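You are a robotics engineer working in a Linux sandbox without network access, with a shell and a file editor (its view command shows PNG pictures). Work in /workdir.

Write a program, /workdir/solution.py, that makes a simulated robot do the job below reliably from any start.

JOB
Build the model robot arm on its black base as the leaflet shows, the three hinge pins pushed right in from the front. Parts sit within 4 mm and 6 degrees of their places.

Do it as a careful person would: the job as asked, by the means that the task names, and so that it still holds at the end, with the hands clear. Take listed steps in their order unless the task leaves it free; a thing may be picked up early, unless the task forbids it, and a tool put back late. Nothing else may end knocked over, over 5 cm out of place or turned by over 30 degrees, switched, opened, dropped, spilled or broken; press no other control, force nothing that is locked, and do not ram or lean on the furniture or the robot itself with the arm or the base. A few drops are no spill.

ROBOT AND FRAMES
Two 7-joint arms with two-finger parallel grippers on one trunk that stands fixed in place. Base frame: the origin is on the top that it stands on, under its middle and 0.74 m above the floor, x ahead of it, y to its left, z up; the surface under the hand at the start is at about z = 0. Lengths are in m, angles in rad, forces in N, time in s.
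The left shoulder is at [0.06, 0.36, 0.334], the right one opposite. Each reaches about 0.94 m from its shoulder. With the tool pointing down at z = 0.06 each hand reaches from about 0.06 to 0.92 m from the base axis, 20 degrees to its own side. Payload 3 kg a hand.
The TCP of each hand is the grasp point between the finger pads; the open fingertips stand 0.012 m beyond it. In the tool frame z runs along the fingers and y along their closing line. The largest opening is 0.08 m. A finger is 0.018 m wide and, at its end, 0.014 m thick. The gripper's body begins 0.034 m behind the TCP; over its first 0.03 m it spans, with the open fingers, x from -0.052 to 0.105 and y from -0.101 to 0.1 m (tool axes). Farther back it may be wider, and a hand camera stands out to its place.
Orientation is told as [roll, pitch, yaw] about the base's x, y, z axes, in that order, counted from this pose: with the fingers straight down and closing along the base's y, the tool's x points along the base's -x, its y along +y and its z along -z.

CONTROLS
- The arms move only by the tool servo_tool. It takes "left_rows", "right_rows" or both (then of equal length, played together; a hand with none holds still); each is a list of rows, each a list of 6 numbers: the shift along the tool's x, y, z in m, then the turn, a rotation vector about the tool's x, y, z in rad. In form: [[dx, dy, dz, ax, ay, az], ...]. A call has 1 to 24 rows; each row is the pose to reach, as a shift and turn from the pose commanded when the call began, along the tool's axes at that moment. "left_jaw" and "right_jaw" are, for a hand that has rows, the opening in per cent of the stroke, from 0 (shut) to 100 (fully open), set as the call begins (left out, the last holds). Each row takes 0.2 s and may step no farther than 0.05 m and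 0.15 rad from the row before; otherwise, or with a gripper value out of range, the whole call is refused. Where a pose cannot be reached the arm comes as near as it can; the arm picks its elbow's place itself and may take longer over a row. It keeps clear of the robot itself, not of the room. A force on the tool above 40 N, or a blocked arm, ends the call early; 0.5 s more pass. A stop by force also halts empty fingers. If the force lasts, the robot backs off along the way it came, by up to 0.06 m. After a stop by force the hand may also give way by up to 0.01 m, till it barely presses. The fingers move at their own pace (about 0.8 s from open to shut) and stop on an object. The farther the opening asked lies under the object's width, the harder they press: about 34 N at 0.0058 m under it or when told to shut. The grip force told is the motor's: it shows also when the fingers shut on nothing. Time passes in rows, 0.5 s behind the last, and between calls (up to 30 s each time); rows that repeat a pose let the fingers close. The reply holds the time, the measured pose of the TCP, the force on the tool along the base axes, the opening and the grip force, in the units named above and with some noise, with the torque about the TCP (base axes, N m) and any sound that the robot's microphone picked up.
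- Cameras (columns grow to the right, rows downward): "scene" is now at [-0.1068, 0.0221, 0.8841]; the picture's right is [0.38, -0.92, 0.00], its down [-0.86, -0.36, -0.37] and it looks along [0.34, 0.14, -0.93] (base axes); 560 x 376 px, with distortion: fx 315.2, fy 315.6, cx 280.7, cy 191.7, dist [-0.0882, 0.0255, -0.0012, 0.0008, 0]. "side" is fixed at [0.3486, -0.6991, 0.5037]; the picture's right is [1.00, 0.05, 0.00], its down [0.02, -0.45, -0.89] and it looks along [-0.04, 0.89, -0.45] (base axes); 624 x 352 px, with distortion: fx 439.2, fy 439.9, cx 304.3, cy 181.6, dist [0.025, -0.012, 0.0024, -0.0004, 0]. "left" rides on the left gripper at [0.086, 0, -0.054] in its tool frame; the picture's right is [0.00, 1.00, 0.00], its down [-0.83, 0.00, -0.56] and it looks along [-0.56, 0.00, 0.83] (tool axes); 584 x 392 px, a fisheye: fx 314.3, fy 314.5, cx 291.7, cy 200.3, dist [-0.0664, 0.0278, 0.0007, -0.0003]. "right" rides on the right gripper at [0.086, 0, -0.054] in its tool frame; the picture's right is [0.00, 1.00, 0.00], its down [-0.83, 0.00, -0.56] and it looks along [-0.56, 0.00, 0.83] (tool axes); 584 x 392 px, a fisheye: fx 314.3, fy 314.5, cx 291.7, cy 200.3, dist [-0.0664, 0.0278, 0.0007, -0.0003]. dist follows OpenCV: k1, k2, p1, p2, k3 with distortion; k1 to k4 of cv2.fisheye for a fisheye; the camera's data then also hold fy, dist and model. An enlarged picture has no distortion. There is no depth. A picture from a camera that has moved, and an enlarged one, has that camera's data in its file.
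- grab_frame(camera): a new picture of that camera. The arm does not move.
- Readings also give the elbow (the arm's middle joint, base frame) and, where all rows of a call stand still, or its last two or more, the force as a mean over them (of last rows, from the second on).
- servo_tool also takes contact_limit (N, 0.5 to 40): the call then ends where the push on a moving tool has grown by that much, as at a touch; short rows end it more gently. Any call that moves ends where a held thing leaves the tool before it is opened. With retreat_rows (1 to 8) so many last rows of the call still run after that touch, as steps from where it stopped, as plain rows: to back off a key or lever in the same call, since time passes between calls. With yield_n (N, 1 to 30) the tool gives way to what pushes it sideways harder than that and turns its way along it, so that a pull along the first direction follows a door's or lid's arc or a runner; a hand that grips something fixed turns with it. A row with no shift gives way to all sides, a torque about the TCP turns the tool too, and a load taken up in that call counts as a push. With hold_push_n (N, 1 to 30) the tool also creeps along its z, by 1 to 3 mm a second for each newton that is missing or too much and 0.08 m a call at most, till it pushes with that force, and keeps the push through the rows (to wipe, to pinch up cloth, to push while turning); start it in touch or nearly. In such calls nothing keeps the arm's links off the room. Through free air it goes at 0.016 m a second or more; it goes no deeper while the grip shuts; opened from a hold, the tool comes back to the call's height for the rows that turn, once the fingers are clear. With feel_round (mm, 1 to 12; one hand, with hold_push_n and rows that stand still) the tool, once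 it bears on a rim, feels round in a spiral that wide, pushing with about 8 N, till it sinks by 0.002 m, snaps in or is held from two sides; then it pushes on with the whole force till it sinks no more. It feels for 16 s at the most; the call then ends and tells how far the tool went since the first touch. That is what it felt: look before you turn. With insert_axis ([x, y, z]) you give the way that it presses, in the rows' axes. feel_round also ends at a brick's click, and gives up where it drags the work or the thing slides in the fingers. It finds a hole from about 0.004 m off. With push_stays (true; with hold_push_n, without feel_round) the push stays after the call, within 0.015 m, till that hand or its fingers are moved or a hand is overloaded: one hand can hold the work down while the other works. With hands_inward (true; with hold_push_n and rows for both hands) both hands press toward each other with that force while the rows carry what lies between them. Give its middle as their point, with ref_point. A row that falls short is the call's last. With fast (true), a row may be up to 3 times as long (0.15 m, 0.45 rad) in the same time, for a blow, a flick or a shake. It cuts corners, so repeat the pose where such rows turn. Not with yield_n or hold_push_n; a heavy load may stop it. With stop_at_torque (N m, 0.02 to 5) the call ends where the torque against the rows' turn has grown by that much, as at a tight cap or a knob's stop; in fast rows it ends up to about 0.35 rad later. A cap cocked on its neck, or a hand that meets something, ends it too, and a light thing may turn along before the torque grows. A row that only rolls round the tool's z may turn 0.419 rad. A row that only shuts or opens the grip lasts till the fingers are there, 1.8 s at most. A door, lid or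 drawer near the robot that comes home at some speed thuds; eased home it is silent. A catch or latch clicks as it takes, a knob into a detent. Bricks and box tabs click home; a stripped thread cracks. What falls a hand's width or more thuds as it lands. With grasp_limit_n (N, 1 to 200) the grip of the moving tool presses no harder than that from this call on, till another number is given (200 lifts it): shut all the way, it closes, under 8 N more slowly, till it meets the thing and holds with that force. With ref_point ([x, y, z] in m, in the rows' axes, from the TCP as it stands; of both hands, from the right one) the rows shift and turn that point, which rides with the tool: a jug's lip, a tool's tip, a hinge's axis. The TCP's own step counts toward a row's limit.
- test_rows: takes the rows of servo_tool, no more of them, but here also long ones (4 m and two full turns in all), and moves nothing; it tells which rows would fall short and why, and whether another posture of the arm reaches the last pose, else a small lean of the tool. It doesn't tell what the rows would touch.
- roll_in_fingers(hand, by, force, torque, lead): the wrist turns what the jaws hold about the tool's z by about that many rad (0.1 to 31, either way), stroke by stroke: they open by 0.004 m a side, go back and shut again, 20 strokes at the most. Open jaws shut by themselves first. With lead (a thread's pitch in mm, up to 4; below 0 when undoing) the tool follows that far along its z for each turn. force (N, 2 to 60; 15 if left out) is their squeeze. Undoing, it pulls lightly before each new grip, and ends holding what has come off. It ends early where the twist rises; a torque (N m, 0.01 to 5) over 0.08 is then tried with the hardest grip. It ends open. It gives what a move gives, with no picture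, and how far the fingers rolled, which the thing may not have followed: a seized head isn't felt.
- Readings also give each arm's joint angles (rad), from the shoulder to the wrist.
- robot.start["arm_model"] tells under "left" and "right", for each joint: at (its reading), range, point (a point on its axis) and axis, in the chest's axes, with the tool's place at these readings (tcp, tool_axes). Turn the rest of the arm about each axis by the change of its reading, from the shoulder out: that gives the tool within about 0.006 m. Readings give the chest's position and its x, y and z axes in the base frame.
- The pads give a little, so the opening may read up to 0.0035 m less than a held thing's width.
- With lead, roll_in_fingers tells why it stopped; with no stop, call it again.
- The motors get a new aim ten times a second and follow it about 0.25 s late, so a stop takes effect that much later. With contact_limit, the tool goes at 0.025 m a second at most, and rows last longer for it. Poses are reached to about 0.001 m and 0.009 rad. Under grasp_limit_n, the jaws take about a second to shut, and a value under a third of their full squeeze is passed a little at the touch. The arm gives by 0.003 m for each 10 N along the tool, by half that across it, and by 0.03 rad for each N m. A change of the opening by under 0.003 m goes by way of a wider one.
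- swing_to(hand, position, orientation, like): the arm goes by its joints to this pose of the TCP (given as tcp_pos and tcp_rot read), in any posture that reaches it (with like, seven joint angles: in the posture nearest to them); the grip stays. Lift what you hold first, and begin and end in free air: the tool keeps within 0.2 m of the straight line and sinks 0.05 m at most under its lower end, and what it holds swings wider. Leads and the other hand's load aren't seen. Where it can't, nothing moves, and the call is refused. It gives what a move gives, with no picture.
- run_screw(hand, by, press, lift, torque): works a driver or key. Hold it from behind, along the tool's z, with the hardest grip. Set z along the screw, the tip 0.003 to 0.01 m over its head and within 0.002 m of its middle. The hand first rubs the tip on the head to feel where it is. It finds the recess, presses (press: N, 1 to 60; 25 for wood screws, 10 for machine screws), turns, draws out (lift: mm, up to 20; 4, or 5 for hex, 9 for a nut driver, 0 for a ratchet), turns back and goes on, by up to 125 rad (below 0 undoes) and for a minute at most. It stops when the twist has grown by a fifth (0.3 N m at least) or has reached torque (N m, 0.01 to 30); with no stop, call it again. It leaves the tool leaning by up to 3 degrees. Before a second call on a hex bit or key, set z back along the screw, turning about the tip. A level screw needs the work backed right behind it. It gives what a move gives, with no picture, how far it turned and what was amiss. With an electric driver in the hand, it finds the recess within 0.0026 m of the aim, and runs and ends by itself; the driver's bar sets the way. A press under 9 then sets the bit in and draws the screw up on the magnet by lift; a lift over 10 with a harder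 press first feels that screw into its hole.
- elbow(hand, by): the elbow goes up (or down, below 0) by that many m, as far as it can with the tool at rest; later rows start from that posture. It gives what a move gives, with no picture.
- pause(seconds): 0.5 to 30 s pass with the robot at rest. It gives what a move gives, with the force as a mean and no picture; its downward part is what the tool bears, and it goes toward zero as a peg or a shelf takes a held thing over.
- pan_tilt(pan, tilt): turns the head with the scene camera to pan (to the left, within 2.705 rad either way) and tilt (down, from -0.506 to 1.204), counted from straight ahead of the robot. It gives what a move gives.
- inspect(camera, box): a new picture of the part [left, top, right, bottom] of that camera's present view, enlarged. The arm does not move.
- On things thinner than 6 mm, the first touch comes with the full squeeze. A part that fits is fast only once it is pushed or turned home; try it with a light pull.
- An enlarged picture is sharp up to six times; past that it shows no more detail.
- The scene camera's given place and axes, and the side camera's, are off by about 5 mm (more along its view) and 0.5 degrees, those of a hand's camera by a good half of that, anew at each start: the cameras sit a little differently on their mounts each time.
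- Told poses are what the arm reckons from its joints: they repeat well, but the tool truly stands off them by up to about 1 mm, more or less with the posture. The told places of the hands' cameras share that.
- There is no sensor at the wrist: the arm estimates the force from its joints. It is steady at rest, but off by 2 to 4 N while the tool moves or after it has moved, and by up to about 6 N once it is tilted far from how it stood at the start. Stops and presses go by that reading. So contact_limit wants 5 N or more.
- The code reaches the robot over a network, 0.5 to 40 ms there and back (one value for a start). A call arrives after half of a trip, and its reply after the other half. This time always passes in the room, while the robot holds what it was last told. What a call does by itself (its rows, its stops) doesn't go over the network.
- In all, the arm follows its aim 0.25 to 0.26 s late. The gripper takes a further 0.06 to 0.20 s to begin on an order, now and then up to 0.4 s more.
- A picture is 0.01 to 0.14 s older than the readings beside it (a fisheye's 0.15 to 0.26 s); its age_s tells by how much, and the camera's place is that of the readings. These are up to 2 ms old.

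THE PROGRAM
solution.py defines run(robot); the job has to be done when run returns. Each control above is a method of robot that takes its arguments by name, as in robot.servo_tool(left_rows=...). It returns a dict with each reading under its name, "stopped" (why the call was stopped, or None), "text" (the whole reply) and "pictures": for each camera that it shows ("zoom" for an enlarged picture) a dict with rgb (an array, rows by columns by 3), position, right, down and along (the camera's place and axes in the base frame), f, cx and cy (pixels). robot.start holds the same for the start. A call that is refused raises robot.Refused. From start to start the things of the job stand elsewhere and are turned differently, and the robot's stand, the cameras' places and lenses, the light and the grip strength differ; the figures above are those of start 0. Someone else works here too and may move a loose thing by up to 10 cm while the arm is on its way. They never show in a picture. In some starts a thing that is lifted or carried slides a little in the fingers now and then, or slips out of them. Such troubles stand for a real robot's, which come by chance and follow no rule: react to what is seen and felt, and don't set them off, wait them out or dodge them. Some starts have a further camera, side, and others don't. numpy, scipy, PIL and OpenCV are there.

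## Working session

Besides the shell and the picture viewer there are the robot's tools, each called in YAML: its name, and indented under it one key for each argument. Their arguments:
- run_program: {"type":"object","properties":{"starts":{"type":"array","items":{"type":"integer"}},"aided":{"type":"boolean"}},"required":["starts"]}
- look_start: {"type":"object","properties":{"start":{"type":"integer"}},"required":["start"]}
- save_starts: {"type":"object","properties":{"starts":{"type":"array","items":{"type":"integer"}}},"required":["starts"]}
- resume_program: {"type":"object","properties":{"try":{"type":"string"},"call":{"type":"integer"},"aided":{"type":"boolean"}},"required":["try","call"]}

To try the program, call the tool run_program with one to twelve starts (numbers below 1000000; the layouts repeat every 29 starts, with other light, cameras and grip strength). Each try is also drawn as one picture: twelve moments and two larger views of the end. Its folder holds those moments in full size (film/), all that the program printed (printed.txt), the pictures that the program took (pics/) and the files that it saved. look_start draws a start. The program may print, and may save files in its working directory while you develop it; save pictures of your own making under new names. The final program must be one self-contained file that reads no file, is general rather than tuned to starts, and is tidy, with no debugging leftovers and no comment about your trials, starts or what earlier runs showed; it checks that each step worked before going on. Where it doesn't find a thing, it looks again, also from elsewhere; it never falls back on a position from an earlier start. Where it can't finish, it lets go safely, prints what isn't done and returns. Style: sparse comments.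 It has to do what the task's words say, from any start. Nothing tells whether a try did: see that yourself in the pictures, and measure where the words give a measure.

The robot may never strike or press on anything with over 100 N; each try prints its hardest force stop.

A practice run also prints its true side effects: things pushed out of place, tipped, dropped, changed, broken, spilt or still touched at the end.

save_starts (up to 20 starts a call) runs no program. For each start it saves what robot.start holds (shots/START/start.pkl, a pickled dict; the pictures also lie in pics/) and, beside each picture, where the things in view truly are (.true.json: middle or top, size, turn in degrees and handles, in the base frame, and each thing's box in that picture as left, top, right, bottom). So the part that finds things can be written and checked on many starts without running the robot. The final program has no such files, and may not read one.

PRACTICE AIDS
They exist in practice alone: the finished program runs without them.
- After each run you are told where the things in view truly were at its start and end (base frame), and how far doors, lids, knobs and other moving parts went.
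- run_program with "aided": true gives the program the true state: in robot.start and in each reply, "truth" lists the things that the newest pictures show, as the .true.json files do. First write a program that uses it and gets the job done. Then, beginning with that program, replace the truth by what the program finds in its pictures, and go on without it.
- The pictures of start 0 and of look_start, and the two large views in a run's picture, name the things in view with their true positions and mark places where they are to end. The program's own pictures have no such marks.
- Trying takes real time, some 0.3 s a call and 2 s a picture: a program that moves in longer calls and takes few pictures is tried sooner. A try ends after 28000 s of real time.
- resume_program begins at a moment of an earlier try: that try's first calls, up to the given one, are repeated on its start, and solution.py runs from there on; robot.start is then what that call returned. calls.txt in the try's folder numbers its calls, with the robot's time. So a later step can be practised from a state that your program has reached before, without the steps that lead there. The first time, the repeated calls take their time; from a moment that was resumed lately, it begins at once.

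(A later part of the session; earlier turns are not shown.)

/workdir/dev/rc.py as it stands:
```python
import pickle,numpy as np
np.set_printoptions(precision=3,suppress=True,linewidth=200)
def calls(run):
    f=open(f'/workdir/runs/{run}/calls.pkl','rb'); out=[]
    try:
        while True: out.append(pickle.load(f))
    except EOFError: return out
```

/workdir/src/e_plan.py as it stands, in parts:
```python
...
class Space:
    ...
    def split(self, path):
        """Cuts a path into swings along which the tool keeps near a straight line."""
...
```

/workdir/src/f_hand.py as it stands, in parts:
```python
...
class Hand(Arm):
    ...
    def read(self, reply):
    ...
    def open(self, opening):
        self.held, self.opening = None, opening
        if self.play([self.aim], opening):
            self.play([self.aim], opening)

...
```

```bash
cd /workdir; cat > /tmp/c.py <<'E'
exec(open('/workdir/dev/rc.py').read())
import sys,glob
for run in sorted(glob.glob('/workdir/runs/030_start*'))+sorted(glob.glob('/workdir/runs/029_start*')):
    run=run.split('/')[-1]; cs=calls(run); g=[]
    for i,(n,a,r) in enumerate(cs):
        for h in('left','right'):
            if n=='servo_tool' and a.get(h+'_jaw')==0 and isinstance(r,dict): g.append(r[h+'_grip_force'])
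    print(run,np.median(g))
for run in ('030_start17','030_start6'):
  cs=calls(run); k=0
  for i,(n,a,r) in enumerate(cs):
    for h in('left','right'):
        if n=='servo_tool' and a.get(h+'_jaw')==0 and isinstance(r,dict) and k<(7 if '17' in run else 1):
            k+=1; print('--',run,i)
            for j in range(i,i+(2 if '17' in run else 11)):
                n2,a2,r2=cs[j]
                if isinstance(r2,dict) and h+'_tcp_pos' in r2:
                    b=[t for t in r2.get('truth',[]) if 'base' in t['name']]
                    print(n2,len(a2.get(h+'_rows',[])),r2['time'],r2[h+'_tcp_pos'],r2[h+'_contact_force'],r2[h+'_grip_width'],r2[h+'_grip_force'],[l[:70] for l in r2['text'].splitlines() if l.startswith(('stopped','sound','heard'))or 'thud' in l])
E
python /tmp/c.py
```

```text
030_start12 21.9
030_start14 29.9
030_start17 25.9
030_start22 30.1
030_start24 24.0
030_start26 38.9
030_start6 28.1
030_start9 38.1
029_start0 33.9
029_start10 28.9
029_start13 27.0
029_start14 30.3
029_start22 29.9
029_start3 35.8
-- 030_start17 136
servo_tool 1 189.8 [0.2936, 0.401, 0.0556] [0.5, -0.8, 0.7] 0.0241 26.4 []
servo_tool 9 192.3 [0.2941, 0.4051, 0.1488] [-0.4, -0.3, -0.1] 0.0 19.3 ['stopped in row 9 (right hand): the held thing left the tool; the comma']
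-- 030_start17 172
servo_tool 1 248.3 [0.2929, 0.3925, 0.0555] [1.7, -1.2, 1.4] 0.0241 25.6 []
servo_tool 8 250.2 [0.2928, 0.3934, 0.1118] [-0.1, 0.6, -0.9] 0.0 19.8 ['stopped in row 7 (left hand): the force on the tool passed its limit a']
-- 030_start17 209
servo_tool 1 311.2 [0.293, 0.3914, 0.0558] [0.5, -1.5, 1.2] 0.0241 26.5 []
servo_tool 9 313.1 [0.2945, 0.3951, 0.1149] [-0.8, -1.0, -0.4] 0.0 20.9 ['stopped in row 8 (right hand): the held thing left the tool; the comma']
-- 030_start17 246
servo_tool 1 374.9 [0.2923, 0.3857, 0.0562] [0.0, -6.7, 4.0] 0.0241 26.2 []
servo_tool 9 377.2 [0.2922, 0.3898, 0.1385] [-0.1, 0.4, -0.3] 0.0 18.6 ['stopped in row 9 (right hand): the held thing left the tool; the comma']
-- 030_start17 282
servo_tool 1 437.4 [0.2923, 0.3858, 0.0559] [-0.6, 0.1, 0.1] 0.0241 26.6 []
servo_tool 9 439.7 [0.2923, 0.3864, 0.1358] [-0.6, 1.1, -27.0] 0.0238 26.1 []
-- 030_start17 321
servo_tool 1 502.4 [0.2939, 0.3829, 0.0566] [1.8, -0.5, 0.7] 0.0241 25.8 []
servo_tool 8 504.4 [0.2924, 0.3828, 0.067] [-1.3, -2.4, -3.5] 0.0238 26.0 ['stopped in row 4 (left hand): the force on the tool passed its limit a']
-- 030_start17 362
servo_tool 1 570.3 [0.3473, 0.3686, 0.0558] [-0.9, -1.8, 0.1] 0.0241 26.2 []
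servo_tool 9 572.5 [0.3479, 0.3701, 0.1284] [1.1, -1.0, 2.3] 0.0 20.3 ['stopped in row 9 (right hand): the force on the tool passed its limit ']
-- 030_start6 83
servo_tool 1 120.1 [0.3838, 0.1972, 0.0555] [2.1, -1.3, 0.0] 0.0239 28.1 []
servo_tool 8 122.2 [0.3834, 0.1971, 0.1356] [1.1, -0.4, -24.4] 0.0239 28.3 []
swing_to 0 124.3 [0.3845, 0.1975, 0.1204] [0.4, -1.1, -25.8] 0.0239 28.2 []
pause 0 125.3 [0.3845, 0.1978, 0.121] [1.2, -0.4, -25.7] 0.0239 28.0 []
servo_tool 3 127.0 [0.3848, 0.1982, 0.0797] [0.5, -1.2, -25.3] 0.0239 28.3 []
servo_tool 3 128.1 [0.3851, 0.1988, 0.0623] [1.5, -0.8, -24.4] 0.0239 28.4 []
servo_tool 7 130.1 [0.3844, 0.1983, 0.0564] [1.1, -0.6, -25.1] 0.0239 27.7 ['stopped in row 7 (left hand): the force on the tool changed by as much']
servo_tool 3 131.1 [0.3846, 0.1983, 0.0565] [0.6, -1.0, -25.8] 0.0239 28.4 ['stopped in row 3 (left hand): the force on the tool changed by as much']
servo_tool 3 132.1 [0.3847, 0.1976, 0.0564] [-0.7, 0.2, -1.7] 0.0239 28.2 ['stopped in row 3 (left hand): the force on the tool changed by as much']
```

```bash
cd /workdir; grep -n "def blend" -A8 src/a_geom.py; grep -n "def gap" -A5 src/a_geom.py; grep -n "def skin" -A14 src/a_geom.py;  grep -n "def box" -A6 src/a_geom.py; grep -n "ON_TABLE =" src/*.py; n=$(grep -n 'STEP' runs/030_start24/log.txt | head -1 | cut -d: -f1); grep -nE "STEP|MISHAP|'(left|right)_jaw': 0.0" runs/030_start24/log.txt | head -24 | sed "s/\[.stops so far[^]]*\]//; s/  */ /g" | cut -c1-170
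```

```text
96:def blend(A, B, t):
97-    R = A[:3, :3] @ turn(t * rotvec(A[:3, :3].T @ B[:3, :3]))
98-    return pose(R, A[:3, 3] + t * (B[:3, 3] - A[:3, 3]))
99-
100-
101-def gap(A, B):
102-    return norm(A[:3, 3] - B[:3, 3]), norm(rotvec(A[:3, :3].T @ B[:3, :3]))
103-
104-
101:def gap(A, B):
102-    return norm(A[:3, 3] - B[:3, 3]), norm(rotvec(A[:3, :3].T @ B[:3, :3]))
103-
104-
105-def heading(T):
106-    return np.arctan2(T[1, 0], T[0, 0])
146:    def skin(self, spacing):
147-        """Points spread evenly over the surface, corners first."""
148-        points = [self.corners]
149-        for a, b, _, _ in self.edges():
150-            points.append(np.linspace(a, b, int(norm(b - a) / spacing * 3) + 2))
151-        for a, b, c in self.hull.points[self.hull.simplices]:
152-            n = int(max(norm(b - a), norm(c - a)) / spacing * 2) + 2
153-            u, v = np.triu_indices(n)
154-            points.append(a + np.outer(u, b - a) / (n - 1) + np.outer(n - 1 - v, c - a) / (n - 1))
155-        points = np.vstack(points)
156-        return points[np.unique(np.floor(points / spacing + 0.37), axis=0, return_index=True)[1]]
157-
158-
159-def box(x, y, z, colour=None, bevel=0.0):
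160-    x, y, z = (v if isinstance(v, tuple) else (-v, v) for v in (x, y, z))
159:def box(x, y, z, colour=None, bevel=0.0):
160-    x, y, z = (v if isinstance(v, tuple) else (-v, v) for v in (x, y, z))
161-    return Solid(list(itertools.product(x, y, z)), colour, bevel)
162-
163-
164-def circle(radius, sides=40):
165-    a = (np.arange(sides) + 0.5) * 2 * np.pi / sides
src/g_survey.py:8:ON_TABLE = spread([10, 10, 1.0], [0.3, 0.3, 10])
67: 41/3.9 STEP dial ring | turret right aside [-0.42 0.48 -0.77] [ 0.62 0.17 -0.77] skew 0.628 [ 0.6 -0.34 0.03]
79: 41/4.7 play right 1 {'right_jaw': 0.0} err [0.05 0.1 0.14 2.57 1.47 0.07] F [-2.01 -0.12 1.98] w 0.058 
80: 41/4.7 MISHAP the turret is not in the grip
104: 47/5.5 STEP dial ring | turret right aside [-0.57 0.64 -0.5 ] [ 0.61 0.61 -0.5 ] skew 0.628 [ 0.6 -0.34 0.03]
115: 48/6.0 play right 1 {'right_jaw': 0.0} err [ 0.05 0.01 0.2 -4.23 -0.87 -1.91] F [-3.78 -1.03 1.92] w 0.058 
116: 48/6.0 MISHAP the turret is not in the grip
139: 54/6.8 STEP dial ring | turret left aside [-0.57 0.65 -0.5 ] [ 0.22 0.84 -0.5 ] skew 0.628 [0.52 0.44 0.03]
151: 54/7.3 play left 1 {'left_jaw': 0.0} err [-0.16 0.11 0.12 -1.19 -3.62 -1.32] F [-3.16 -2.07 1.89] w 0.058 
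152: 54/7.3 MISHAP the turret is not in the grip
176: 61/8.1 STEP dial ring | turret right aside [-0.56 0.32 -0.76] [ 0. 0.64 -0.77] skew -0.628 [ 0.6 -0.34 0.03]
187: 61/8.7 play right 1 {'right_jaw': 0.0} err [-0.54 0.39 -0.57 -0.66 -2.27 -0.02] F [-1.65 -1. 0.74] w 0.059 
188: 61/8.7 MISHAP the turret is not in the grip
211: 68/9.6 STEP dial ring | turret right aside [-0.75 0.44 -0.5 ] [-0.22 0.84 -0.5 ] skew -0.628 [ 0.6 -0.34 0.03]
222: 68/10.2 play right 1 {'right_jaw': 0.0} err [-0.35 0.25 0.4 -1.26 -0.3 1.22] F [-3.51 -1.89 0.76] w 0.059 
223: 68/10.2 MISHAP the turret is not in the grip
246: 75/11.1 STEP dial ring | turret left aside [-0.66 0.39 -0.64] [ 0. 0.77 -0.64] skew -0.628 [0.52 0.44 0.03]
259: 75/11.7 play left 1 {'left_jaw': 0.0} err [ 0.15 0.35 -0.21 2.49 0.13 -0.4 ] F [-3.04 -1.94 2.7 ] w 0.059 
260: 75/11.7 MISHAP the turret is not in the grip
285: 82/12.6 STEP dial ring | turret right aside [-0.32 0.55 -0.77] [ 0.62 0.17 -0.77] skew 0.419 [ 0.6 -0.34 0.03]
298: 82/13.3 play right 1 {'right_jaw': 0.0} err [-0.05 -0.2 -0. 2.37 0. 0.36] F [-3.11 0.25 1.69] w 0.040 
321: 86/14.5 STEP dial ring | forearm left aside [ 0.01 0.35 -0.93] [ 0.34 0. -0.94] skew 0.000 [0.58 0.36 0.02]
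334: 86/15.0 play left 1 {'left_jaw': 0.0} err [-0.14 0.13 -0.06 0.92 -1.86 0.86] F [-0.8 -1.01 1.66] w 0.032 
359: 89/15.9 STEP dial ring | dial ring right fit [-0.17 -0.02 -0.99] [ 0.01 -0.17 -0.98] skew 0.000 [0.32 0.02 0.04]
374: 89/16.5 play right 1 {'right_jaw': 0.0} err [-0.05 -0.32 -0.08 2.34 -2.13 -2.62] F [ 0.2 -0.22 0.9 ] w 0.058 
```

```bash
cd /workdir; n=$(grep -n 'does not go in' runs/030_start12/log.txt | head -1 | cut -d: -f1); m=$(head -$n runs/030_start12/log.txt | grep -n STEP | tail -1 | cut -d: -f1); sed -n "$m,+150p" runs/030_start12/log.txt | grep -E "STEP|align|short|doubt|MISHAP|jaw|contact_limit': [5-9]" | grep -v kept | sed "s/\[.stops so far[^]]*\]//; s/  */ /g; s/stopped in row \([0-9]*\).*/TOUCH \1/" | cut -c1-190 | head -60
```

```text
 47/8.1 STEP turret | turret right fit [-0.33 0.11 -0.94] [-0. -0.34 -0.94] skew 0.000 [0.31 0.09 0.08]
 47/8.2 play right 1 {'right_jaw': 80.0} err [ 0.01 0.39 -0.01 -1.2 -2.25 3.05] F [ 2.25 2.13 -0.89] w 0.064 
 47/8.7 play right 1 {'right_jaw': 0.0} err [ 0.03 -0.24 0.26 4.29 -0.94 -1.93] F [-0.28 0.95 -0.98] w 0.046 
 48/9.1 align [(0.91, 257)] held [-1.55 -0.15 1.36 1.21 24.63 -0.75] host [] wrong [0.9 1.4 0.1]
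 48/9.3 align [(0.92, 268), (0.98, 255)] held [-0.7 -0.29 0.78 -0.66 4.19 4.82] host [ 0.52 0.02 0.1 1.89 -1.36 -3.33] wrong [0.3 2. 0.5]
 54/9.4 align [(0.92, 268), (0.98, 255)] held [-0.7 -0.29 0.78 -0.66 4.19 4.82] host [ 0.52 0.02 0.1 1.89 -1.36 -3.33] wrong [0.3 2. 0.5]
 61/9.6 align [(0.92, 268), (0.98, 255)] held [-0.7 -0.29 0.78 -0.66 4.19 4.82] host [ 0.52 0.02 0.1 1.89 -1.36 -3.33] wrong [0.3 2. 0.5]
 61/9.6 doubt 0.775
 61/10.1 play right 9 {'contact_limit': 5} err [-0.02 -0.67 16.01 -0.36 4.52 1.29] F [-1.1 -0.5 1.9] w 0.046 TOUCH 5
 61/10.1 short 14.464 given 0.000 push -1.897 wrong [-0. 2.4 0.6]
 61/10.2 play right 7 {'contact_limit': 5} err [-0.18 0.74 15.56 -2.99 -1.88 -1.26] F [-0.2 -0.2 1.3] w 0.046 TOUCH 3
 61/10.2 short 14.075 given 0.000 push -1.299 wrong [ 0.1 1.8 -0.1]
 61/10.3 align [(0.91, 269), (0.98, 254)] held [ 0.03 -0.01 -0.17 1.53 -16.7 0.88] host [-0.16 0.21 0.16 -0.28 -0.51 0.55] wrong [-0. 2.5 0.8]
 61/10.4 play right 8 {'contact_limit': 6} err [ 0.04 0.3 16.32 0. -0. -0. ] F [ 0.9 0.5 -0.3] w 0.046 TOUCH 4
 61/10.4 align [(0.9, 269), (0.98, 254)] held [-0.15 0.04 0.09 -2.02 3.73 1.16] host [-0.01 0.05 0.15 -0.46 -0.35 0.18] wrong [-0.1 2.1 0.9]
 61/10.4 short 14.117 given -0.155 push 0.038 wrong [-0.1 2.1 0.9]
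 61/10.5 play right 7 {'contact_limit': 6} err [ 0.14 -0.92 6.22 2. 0.01 -3. ] F [ 1. -0.3 -0.9] w 0.046 TOUCH 6
 61/10.6 align [(0.91, 268), (0.98, 253)] held [ 0.31 -0.06 -0.08 0.29 -3.49 -0.51] host [-0.09 0.07 0.05 -0.01 -0.95 0.86] wrong [-0.1 2.6 0.9]
 61/10.6 short 5.137 given -0.060 push 0.767 wrong [-0.1 2.6 0.9]
 61/10.7 play right 3 {'contact_limit': 6} err [ 0.02 0.11 6.44 -2. -0.01 -0. ] F [ 0.9 -0.3 -0.4] w 0.046 TOUCH 3
 61/10.8 align [(0.92, 268), (0.98, 253)] held [-0.04 -0.01 -0.04 -0.1 -0.53 -2.1 ] host [ 0.01 -0.06 0.01 0.35 -0.6 0.31] wrong [-0.2 2.6 1. ]
 61/10.8 short 4.972 given -0.011 push 0.137 wrong [-0.2 2.6 1. ]
 61/10.9 align [(0.92, 268), (0.98, 253)] held [ 0.12 -0.07 -0.03 0.14 1.93 -0.04] host [ 0.11 0.01 -0.01 -0.28 0.05 -0.46] wrong [-0.1 2.5 0.3]
 61/11.0 play right 3 {'contact_limit': 7} err [ 0.01 0.2 5.28 -0.99 -1.86 -1.26] F [ 0.6 -0.3 1.6] w 0.046 TOUCH 3
 61/11.1 align [(0.93, 268), (0.98, 253)] held [-0.22 0.01 0.13 -0.51 -3.04 -1.23] host [-0.12 -0.08 -0.02 -0.84 -0.27 -0.15] wrong [-0.1 2.4 0.9]
 61/11.1 short 5.061 given 0.015 push -1.392 wrong [-0.1 2.4 0.9]
 62/11.2 align [(0.9, 268), (0.98, 254)] held [-0.09 0. -0.04 1.09 3.77 0.48] host [ 0.04 -0.02 0.03 0.5 -0.71 0.74] wrong [-0.2 2.4 1. ]
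 62/11.3 play right 4 {'contact_limit': 8} err [-0.08 -0.22 6.06 3. 0.01 2. ] F [ 0.9 -0.6 -0.3] w 0.046 TOUCH 4
 62/11.3 align [(0.91, 268), (0.98, 252)] held [ 0.29 0.02 -0.15 -1.18 -3.46 -0.23] host [-0.13 0.27 -0.03 0.18 0. -0.26] wrong [-0.2 2.6 0.3]
 62/11.3 short 4.717 given 0.029 push 0.557 wrong [-0.2 2.6 0.3]
 62/11.4 play right 3 {'contact_limit': 8} err [ 0.02 0.1 6.12 -0. -0. -0. ] F [-0.1 -1.7 2.4] w 0.046 TOUCH 3
 62/11.5 align [(0.91, 268), (0.98, 252)] held [-0.04 0. 0. -0.49 -1.58 -1.27] host [ 0.01 0.03 0.02 0.21 -0.03 -0.34] wrong [-0.2 2.6 0.5]
 62/11.5 short 4.513 given -0.021 push -2.581 wrong [-0.2 2.6 0.5]
 62/11.6 align [(0.92, 268), (0.98, 253)] held [-0.03 -0.03 0.04 0.32 -0.75 -0.52] host [-0.03 -0.03 0. -0.28 -0.01 0.47] wrong [-0.1 2.6 0.2]
 62/11.8 align [(0.9, 268), (0.97, 254)] held [-0.36 0.03 0.11 0.34 1.18 2.98] host [ 0.21 -0.06 -0.02 -0.09 1.3 -0.37] wrong [0.3 2.9 1.1]
 68/11.9 align [(0.9, 268), (0.97, 254)] held [-0.36 0.03 0.11 0.34 1.18 2.98] host [ 0.21 -0.06 -0.02 -0.09 1.3 -0.37] wrong [0.3 2.9 1.1]
 74/12.0 align [(0.9, 268), (0.97, 254)] held [-0.36 0.03 0.11 0.34 1.18 2.98] host [ 0.21 -0.06 -0.02 -0.09 1.3 -0.37] wrong [0.3 2.9 1.1]
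 74/12.0 doubt 0.748
 74/12.5 play right 9 {'contact_limit': 5} err [ 0.22 0.12 17.22 -1.24 -2.2 5.69] F [-0.2 -1.6 1.8] w 0.046 TOUCH 4
 74/12.5 short 15.564 given 0.000 push -1.799 wrong [-0.5 2.6 0.4]
 74/12.6 align [(0.88, 268), (0.98, 252)] held [ 0.12 0. 0.29 -2.71 6.83 0.91] host [ 0.07 0.09 -0.09 0.21 -0.02 0. ] wrong [-0.6 2.3 0.8]
 74/12.7 align [(0.89, 269), (0.98, 255)] held [ 0.32 -0.03 -0.39 0.74 -4.51 -0.29] host [-0.03 0.04 0.01 -0.01 0.51 -0.06] wrong [-0.3 2.3 1. ]
 80/12.9 align [(0.89, 269), (0.98, 255)] held [ 0.32 -0.03 -0.39 0.74 -4.51 -0.29] host [-0.03 0.04 0.01 -0.01 0.51 -0.06] wrong [-0.3 2.3 1. ]
 87/13.1 align [(0.89, 269), (0.98, 255)] held [ 0.32 -0.03 -0.39 0.74 -4.51 -0.29] host [-0.03 0.04 0.01 -0.01 0.51 -0.06] wrong [-0.3 2.3 1. ]
 87/13.1 doubt 0.753
 87/13.8 play right 9 {'contact_limit': 5} err [ 0.39 0. 17.67 0.83 2.73 1.03] F [-0.3 0.3 -0.3] w 0.046 TOUCH 4
 87/13.8 short 16.186 given 0.000 push 0.300 wrong [-0.4 2.7 0.8]
 88/13.9 align [(0.9, 268), (0.98, 252)] held [-0.3 -0.09 0.08 2.75 -0.22 -2.69] host [-0.07 -0.26 0.04 -0.16 0.08 -0.31] wrong [-0.4 2.1 0.5]
 88/14.0 align [(0.88, 268), (0.97, 256)] held [-0.07 0.1 0.15 -2.99 4.12 1.62] host [-0.02 0.01 0. -0.05 0.24 -0.33] wrong [-0.4 2.5 0.4]
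 94/14.1 align [(0.88, 268), (0.97, 256)] held [-0.07 0.1 0.15 -2.99 4.12 1.62] host [-0.02 0.01 0. -0.05 0.24 -0.33] wrong [-0.4 2.5 0.4]
100/14.2 align [(0.88, 268), (0.97, 256)] held [-0.07 0.1 0.15 -2.99 4.12 1.62] host [-0.02 0.01 0. -0.05 0.24 -0.33] wrong [-0.4 2.5 0.4]
100/14.2 doubt 0.755
100/14.6 play right 9 {'contact_limit': 5} err [-0.73 0.07 16.39 2.97 -3.05 -4.13] F [-0.4 -0.8 0.9] w 0.046 TOUCH 4
100/14.6 short 15.045 given 0.000 push -0.899 wrong [-0.5 2.5 1. ]
100/14.7 align [(0.89, 268), (0.98, 253)] held [-0.01 0.06 -0.23 3.11 -6.6 -0.11] host [-0.02 0.09 0.06 0.16 0.1 0.37] wrong [-0.4 2.5 1.1]
100/14.8 align [(0.9, 268), (0.98, 253)] held [ 0.23 -0.15 0.16 -0.5 3.26 1.84] host [ 0.03 0.18 -0.15 -0.23 0.14 0.3 ] wrong [0.2 2.8 1. ]
106/14.9 align [(0.9, 268), (0.98, 253)] held [ 0.23 -0.15 0.16 -0.5 3.26 1.84] host [ 0.03 0.18 -0.15 -0.23 0.14 0.3 ] wrong [0.2 2.8 1. ]
111/15.1 align [(0.9, 268), (0.98, 253)] held [ 0.23 -0.15 0.16 -0.5 3.26 1.84] host [ 0.03 0.18 -0.15 -0.23 0.14 0.3 ] wrong [0.2 2.8 1. ]
111/15.1 doubt 0.747
111/15.5 play right 9 {'contact_limit': 5} err [ 0.7 -0.3 15.68 -7.31 -1.51 -2.33] F [-0.8 -1.6 0.6] w 0.046 TOUCH 5
```

```bash
cd /workdir; n=$(grep -n 'does not go in' runs/030_start12/log.txt | head -1 | cut -d: -f1); m=$(head -$n runs/030_start12/log.txt | grep -n STEP | tail -1 | cut -d: -f1); sed -n "$m,+36p" runs/030_start12/log.txt | grep -v kept | sed "s/\[.stops so far[^]]*\]//; s/  */ /g; s/stopped in row \([0-9]*\).*/TOUCH \1/" | cut -c1-240; echo; sed -n "$n,+75p" runs/030_start12/log.txt | grep -E "STEP|align|short|doubt|MISHAP|vantage|route|check" | grep -v kept | sed "s/  */ /g" | cut -c1-160 | head -14; grep -c "no route" runs/030*/log.txt
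```

```text
 47/8.1 STEP turret | turret right fit [-0.33 0.11 -0.94] [-0. -0.34 -0.94] skew 0.000 [0.31 0.09 0.08]
 47/8.2 play right 1 {'right_jaw': 80.0} err [ 0.01 0.39 -0.01 -1.2 -2.25 3.05] F [ 2.25 2.13 -0.89] w 0.064 
 47/8.2 swing left t 226.300 dq [ 0.06 -0.04 -0.03 -0. -0.04 0.02 0.03] err [-0.07 0.4 0.55 -3.2 0.34 1.06] 
 47/8.3 swing left t 228.400 dq [-0.02 -0. 0.01 0.01 0.01 -0.01 -0.01] err [-0.8 0.09 0.14 -3.08 -2.21 3.13] 
 47/8.3 swing right t 230.600 dq [-0.01 -0. 0. 0. 0. -0. -0. ] err [ 0.03 -0.2 0.46 2.03 -2.8 -0.09] 
 47/8.4 swing right t 233.300 dq [ 0. 0. -0. -0. 0. 0.01 -0. ] err [-0.26 -0.07 -0.29 -3.86 2.85 3.38] 
 47/8.5 spot 0.976 385 [ 1.12 0.26 0.52 -2.68 -11.71 3.58]
 47/8.5 play right 5 {} err [ 0.02 0.15 0.23 1.39 2.01 -3.6 ] F [ 2.2 0.1 -0.2] w 0.064 
 47/8.6 spot 0.953 378 [ 0.09 0.08 0.25 -0.98 -3.02 -1.98]
 47/8.6 play right 2 {} err [ 0.03 0.13 0.23 3.97 -1.87 5.08] F [ 0.7 1.3 -1.8] w 0.064 
 47/8.7 play right 13 {'contact_limit': 10} err [ 0.23 -0.24 0.36 4.29 -0.94 -1.93] F [-0.1 1.4 -0.8] w 0.064 
 47/8.7 play right 1 {'right_jaw': 0.0} err [ 0.03 -0.24 0.26 4.29 -0.94 -1.93] F [-0.28 0.95 -0.98] w 0.046 
 47/8.8 play right 8 {} err [ 0.01 -0.34 0.27 4.29 -0.94 -1.93] F [ 0.1 -0.4 -2.4] w 0.046 
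 47/9.0 swing right t 247.900 dq [-0.03 0.01 0.03 0. -0.01 -0. 0.01] err [-0.21 -0.24 -0. 3.76 -1.39 -0.78] 
 48/9.1 starts [(0.91, 157), (0.92, 160)] 5
 48/9.1 align [(0.91, 257)] held [-1.55 -0.15 1.36 1.21 24.63 -0.75] host [] wrong [0.9 1.4 0.1]
 48/9.2 play right 8 {'contact_limit': 10} err [-0.08 -0.19 0.13 2.4 -4.68 -0.74] F [-0.3 -1.5 1. ] w 0.046 
 48/9.3 align [(0.92, 268), (0.98, 255)] held [-0.7 -0.29 0.78 -0.66 4.19 4.82] host [ 0.52 0.02 0.1 1.89 -1.36 -3.33] wrong [0.3 2. 0.5]
 49/9.3 vantage left 2.008
 54/9.4 no route left [1.375, -0.604, 0.01, 1.506, 0.012, 1.634, -0.007] [1.971, 0.541, -0.582, 2.116, -0.438, 1.533, -0.534] [0.452, 0.483, 0.698, 2.073, -0.515, 1.11, -3.239]
 54/9.4 align [(0.92, 268), (0.98, 255)] held [-0.7 -0.29 0.78 -0.66 4.19 4.82] host [ 0.52 0.02 0.1 1.89 -1.36 -3.33] wrong [0.3 2. 0.5]
 56/9.5 vantage left 2.008
 61/9.6 no route left [1.375, -0.604, 0.01, 1.506, 0.012, 1.634, -0.007] [1.971, 0.541, -0.582, 2.116, -0.438, 1.533, -0.534] [0.452, 0.483, 0.698, 2.073, -0.515, 1.11, -3.239]
 61/9.6 align [(0.92, 268), (0.98, 255)] held [-0.7 -0.29 0.78 -0.66 4.19 4.82] host [ 0.52 0.02 0.1 1.89 -1.36 -3.33] wrong [0.3 2. 0.5]
 61/9.6 doubt 0.775
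 61/10.1 play right 2 {} err [-0.56 -0.47 0.06 2.64 4.54 1.3 ] F [ 0.3 -1.7 0. ] w 0.046 
 61/10.1 play right 9 {'contact_limit': 5} err [-0.02 -0.67 16.01 -0.36 4.52 1.29] F [-1.1 -0.5 1.9] w 0.046 TOUCH 5
 61/10.1 short 14.464 given 0.000 push -1.897 wrong [-0. 2.4 0.6]
 61/10.2 play right 7 {'contact_limit': 5} err [-0.18 0.74 15.56 -2.99 -1.88 -1.26] F [-0.2 -0.2 1.3] w 0.046 TOUCH 3
 61/10.2 short 14.075 given 0.000 push -1.299 wrong [ 0.1 1.8 -0.1]
 61/10.2 play right 1 {} err [-0.01 -0.3 0.1 0. -0. -0. ] F [-0.1 0.9 -0.9] w 0.046 

123/17.0 MISHAP the turret does not go in
124/17.8 STEP turret | turret right fit [-0. 0.32 -0.95] [-0. 0.32 -0.95] skew 0.000 [0.31 0.09 0.08]
125/18.2 align [(0.94, 292)] held [ 1.1 0.27 -1.45 -3.1 -13.05 1.01] host [] wrong [ 0.5 0.2 -1.1]
125/18.3 align [(0.94, 293), (0.98, 254)] held [ 0.22 0.21 -0.01 1.66 0.58 -3.88] host [ 0.19 -0.37 -0.28 -6.33 -1.14 -0.16] wrong [-0.3 0.8 -0.4]
126/18.3 vantage left 1.639
126/18.5 align [(0.93, 598), (0.95, 540)] held [ 0.14 0.14 0.16 -0.17 -2.22 4.09] host [ 0.06 -0.72 0.06 -5.99 -1.2 -0.03] wrong [-0.5 0.3 0.1]
126/18.5 doubt 0.429
126/18.6 short 15.510 given 0.000 push -0.799 wrong [-0.6 -0.4 -0.5]
126/18.7 align [(0.94, 594), (0.95, 535)] held [-0.21 0. -0.05 -1.57 1.82 1.32] host [-0.19 -0.07 0.2 -1.46 0.22 0.17] wrong [-0.9 0.4 -0.4]
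126/18.9 align [(0.93, 291), (0.98, 252)] held [ 0.45 0.1 -0.34 1.08 2.86 -1.92] host [ 0.07 0.35 -0.23 -2.81 -1.39 -0.9 ] wrong [-0.9 0.9 -0.8]
127/18.9 vantage left 1.483
127/19.0 align [(0.94, 595), (0.96, 542)] held [ 0.3 0.07 -0.14 -0.68 -0.18 0.64] host [ 0.04 0.02 0.05 -0.72 -0.27 -0.25] wrong [-1. 0.3 -0.4]
128/19.0 vantage left 1.392
128/19.1 align [(0.93, 884), (0.95, 765)] held [ 0.26 0.05 -0.09 -1.51 -2.4 0.27] host [ 0.11 0.08 -0.1 -2.82 2.93 0.72] wrong [-0.9 0.3 -0.5]
runs/030_start12/log.txt:12
runs/030_start14/log.txt:1
runs/030_start17/log.txt:0
runs/030_start22/log.txt:0
runs/030_start24/log.txt:0
runs/030_start26/log.txt:0
runs/030_start6/log.txt:0
runs/030_start9/log.txt:2
```

```bash
cd /workdir; for f in runs/029*/log.txt runs/030*/log.txt runs/028*/log.txt; do awk -v f=$f '/STEP/{s=($0 !~ /skew -?0.000/); l=$0} /_jaw.: 0.0/{if(s){sub(/.*\| /,"",l); print substr(f,6,11), l, $NF, $(NF-1); s=0}}' $f; done | sed 's/  */ /g' | cut -c1-150; for s in 9 26; do n=$(grep -n 'left the tool' runs/030_start$s/log.txt | head -1 | cut -d: -f1); head -$n runs/030_start$s/log.txt | grep STEP | tail -1| sed 's/  */ /g';  sed -n "$((n-3)),+2p" runs/030_start$s/log.txt | sed 's/  */ /g' | cut -c1-170; sed -n "$n,+50p" runs/030_start$s/log.txt | grep -E "found|STEP|gone" | head -3 | sed 's/  */ /g' | cut -c1-170; done; grep -nE "STEP|MISHAP|found.*scene . .*" runs/030_start14/log.txt | sed -n '15,30p' | sed 's/  */ /g' | cut -c1-170
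```

```text
030_start12 lower arm left aside [-0.49 0.11 -0.86] [-0.48 0.13 -0.87] skew -0.209 [0.46 0.48 0.01] 0.036 w
030_start14 forearm right aside [ 0.18 0.3 -0.94] [-0.34 0. -0.94] skew 0.209 [ 0.5 -0.3 0.02] 0.020 w
030_start24 turret right aside [-0.42 0.48 -0.77] [ 0.62 0.17 -0.77] skew 0.628 [ 0.6 -0.34 0.03] 0.058 w
030_start24 turret right aside [-0.57 0.64 -0.5 ] [ 0.61 0.61 -0.5 ] skew 0.628 [ 0.6 -0.34 0.03] 0.058 w
030_start24 turret left aside [-0.57 0.65 -0.5 ] [ 0.22 0.84 -0.5 ] skew 0.628 [0.52 0.44 0.03] 0.058 w
030_start24 turret right aside [-0.56 0.32 -0.76] [ 0. 0.64 -0.77] skew -0.628 [ 0.6 -0.34 0.03] 0.059 w
030_start24 turret right aside [-0.75 0.44 -0.5 ] [-0.22 0.84 -0.5 ] skew -0.628 [ 0.6 -0.34 0.03] 0.059 w
030_start24 turret left aside [-0.66 0.39 -0.64] [ 0. 0.77 -0.64] skew -0.628 [0.52 0.44 0.03] 0.059 w
030_start24 turret right aside [-0.32 0.55 -0.77] [ 0.62 0.17 -0.77] skew 0.419 [ 0.6 -0.34 0.03] 0.040 w
030_start9/ wrist housing left aside [-0.08 0.15 -0.98] [-0. -0.17 -0.98] skew 0.209 [0.46 0.48 0.02] 0.041 w
108/22.9 STEP top motor | axis motor left fit [-0. 0. -1.] [ 0.02 -0.02 -1. ] skew 0.000 [0.34 0.09 0.24]
108/23.2 play left 2 {} err [-0.34 0.18 -0.22 -3.97 -4.61 -2.24] F [-1.3 -0.1 1.1] w 0.046 
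108/23.3 play left 13 {'contact_limit': 10} err [-0.5 0.04 0.43 -3.97 -4.61 -2.24] F [-1.6 2.1 0. ] w 0.046 
108/23.3 play left 1 {'left_jaw': 0.0} err [-0.5 0.04 0.33 -3.97 -4.61 -2.24] F [-1.62 1.88 -0.13] w 0.027 
109/23.8 found axis motor scene 0 0.849 [ 0.26 -0.2 0.02] -7.693
110/23.8 STEP top motor | axis motor left fit [-0. 0. -1.] [ 0.02 -0.02 -1. ] skew 0.000 [0.34 0.09 0.24]
 96/23.7 STEP shelf motor | axis motor left fit [-0. 0. -1.] [-0.01 0.01 -1. ] skew 0.000 [0.34 0.17 0.21]
 97/23.9 play left 2 {} err [-0.15 -0.26 -0.04 -0.83 0.81 3.3 ] F [-0.4 -1. 1. ] w 0.046 
 97/24.0 play left 13 {'contact_limit': 10} err [-0.66 -0.44 -0.49 -0.83 0.81 3.3 ] F [-0.4 -0.8 1.6] w 0.046 
 97/24.0 play left 1 {'left_jaw': 0.0} err [-0.56 -0.33 -0.29 -0.83 0.81 3.3 ] F [-0.5 -0.45 1.87] w 0.027 
 99/25.1 found axis motor right 1 0.738 [ 0.02 -0.14 0.01] 175.623
101/25.2 STEP shelf motor | axis motor left aside [-0.77 0.04 -0.64] [-0.77 0. -0.64] skew 0.000 [0.46 0.48 0.01]
105: 40/5.7 found hinge pin scene 0 0.842 [ 0.28 -0.1 0.01] -87.333
123:109/7.5 STEP dial ring | lower arm left aside [-0.16 -0.06 -0.98] [-0. -0.17 -0.98] skew 0.000 [ 0.52 -0.12 0.01]
162:118/9.8 STEP dial ring | forearm right aside [ 0.18 0.3 -0.94] [-0.34 0. -0.94] skew 0.209 [ 0.5 -0.3 0.02]
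201:180/12.8 STEP dial ring | dial ring right fit [-0.49 0.09 -0.87] [-0.39 0.31 -0.87] skew 0.000 [0.32 0.25 0.04]
207:180/13.6 MISHAP the right arm cannot follow its path
232:235/15.3 STEP dial ring | dial ring right fit [-0.26 0.22 -0.94] [-0.12 0.32 -0.94] skew 0.000 [0.32 0.25 0.04]
241:236/16.0 MISHAP the right arm cannot follow its path
268:291/17.7 STEP dial ring | dial ring right fit [-0.34 -0.03 -0.94] [-0.31 0.14 -0.94] skew 0.000 [0.32 0.25 0.04]
287:292/18.7 STEP dial ring | dial ring right aside [-0.35 -0.35 -0.87] [-0.35 -0.35 -0.87] skew 0.000 [0.11 0.11 0.02]
300:293/19.3 MISHAP the dial ring is not where it should be
319:295/19.7 found dial ring scene 0 0.946 [0.11 0.11 0. ] 29.722
323:295/19.7 STEP dial ring | dial ring right fit [ 0. 0. -1.] [ 0. 0. -1.] skew 0.000 [0.32 0.25 0.04]
361:297/20.7 STEP turret | turret left fit [-0.54 -0.54 -0.65] [-0.48 -0.6 -0.64] skew 0.000 [0.32 0.25 0.08]
371:298/21.0 STEP turret | turret left fit [-0.54 -0.54 -0.64] [-0.48 -0.6 -0.64] skew 0.000 [0.32 0.25 0.08]
409:300/22.6 STEP lower arm | lower arm right fit [-0. 0.64 -0.77] [-0.6 0.48 -0.64] skew 0.000 [0.32 0.25 0.13]
451:302/23.9 STEP shoulder pin | hinge pin left fit [ 0.26 0.01 -0.97] [ 0.23 0.7 -0.68] skew 0.000 [0.32 0.25 0.1 ]
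```

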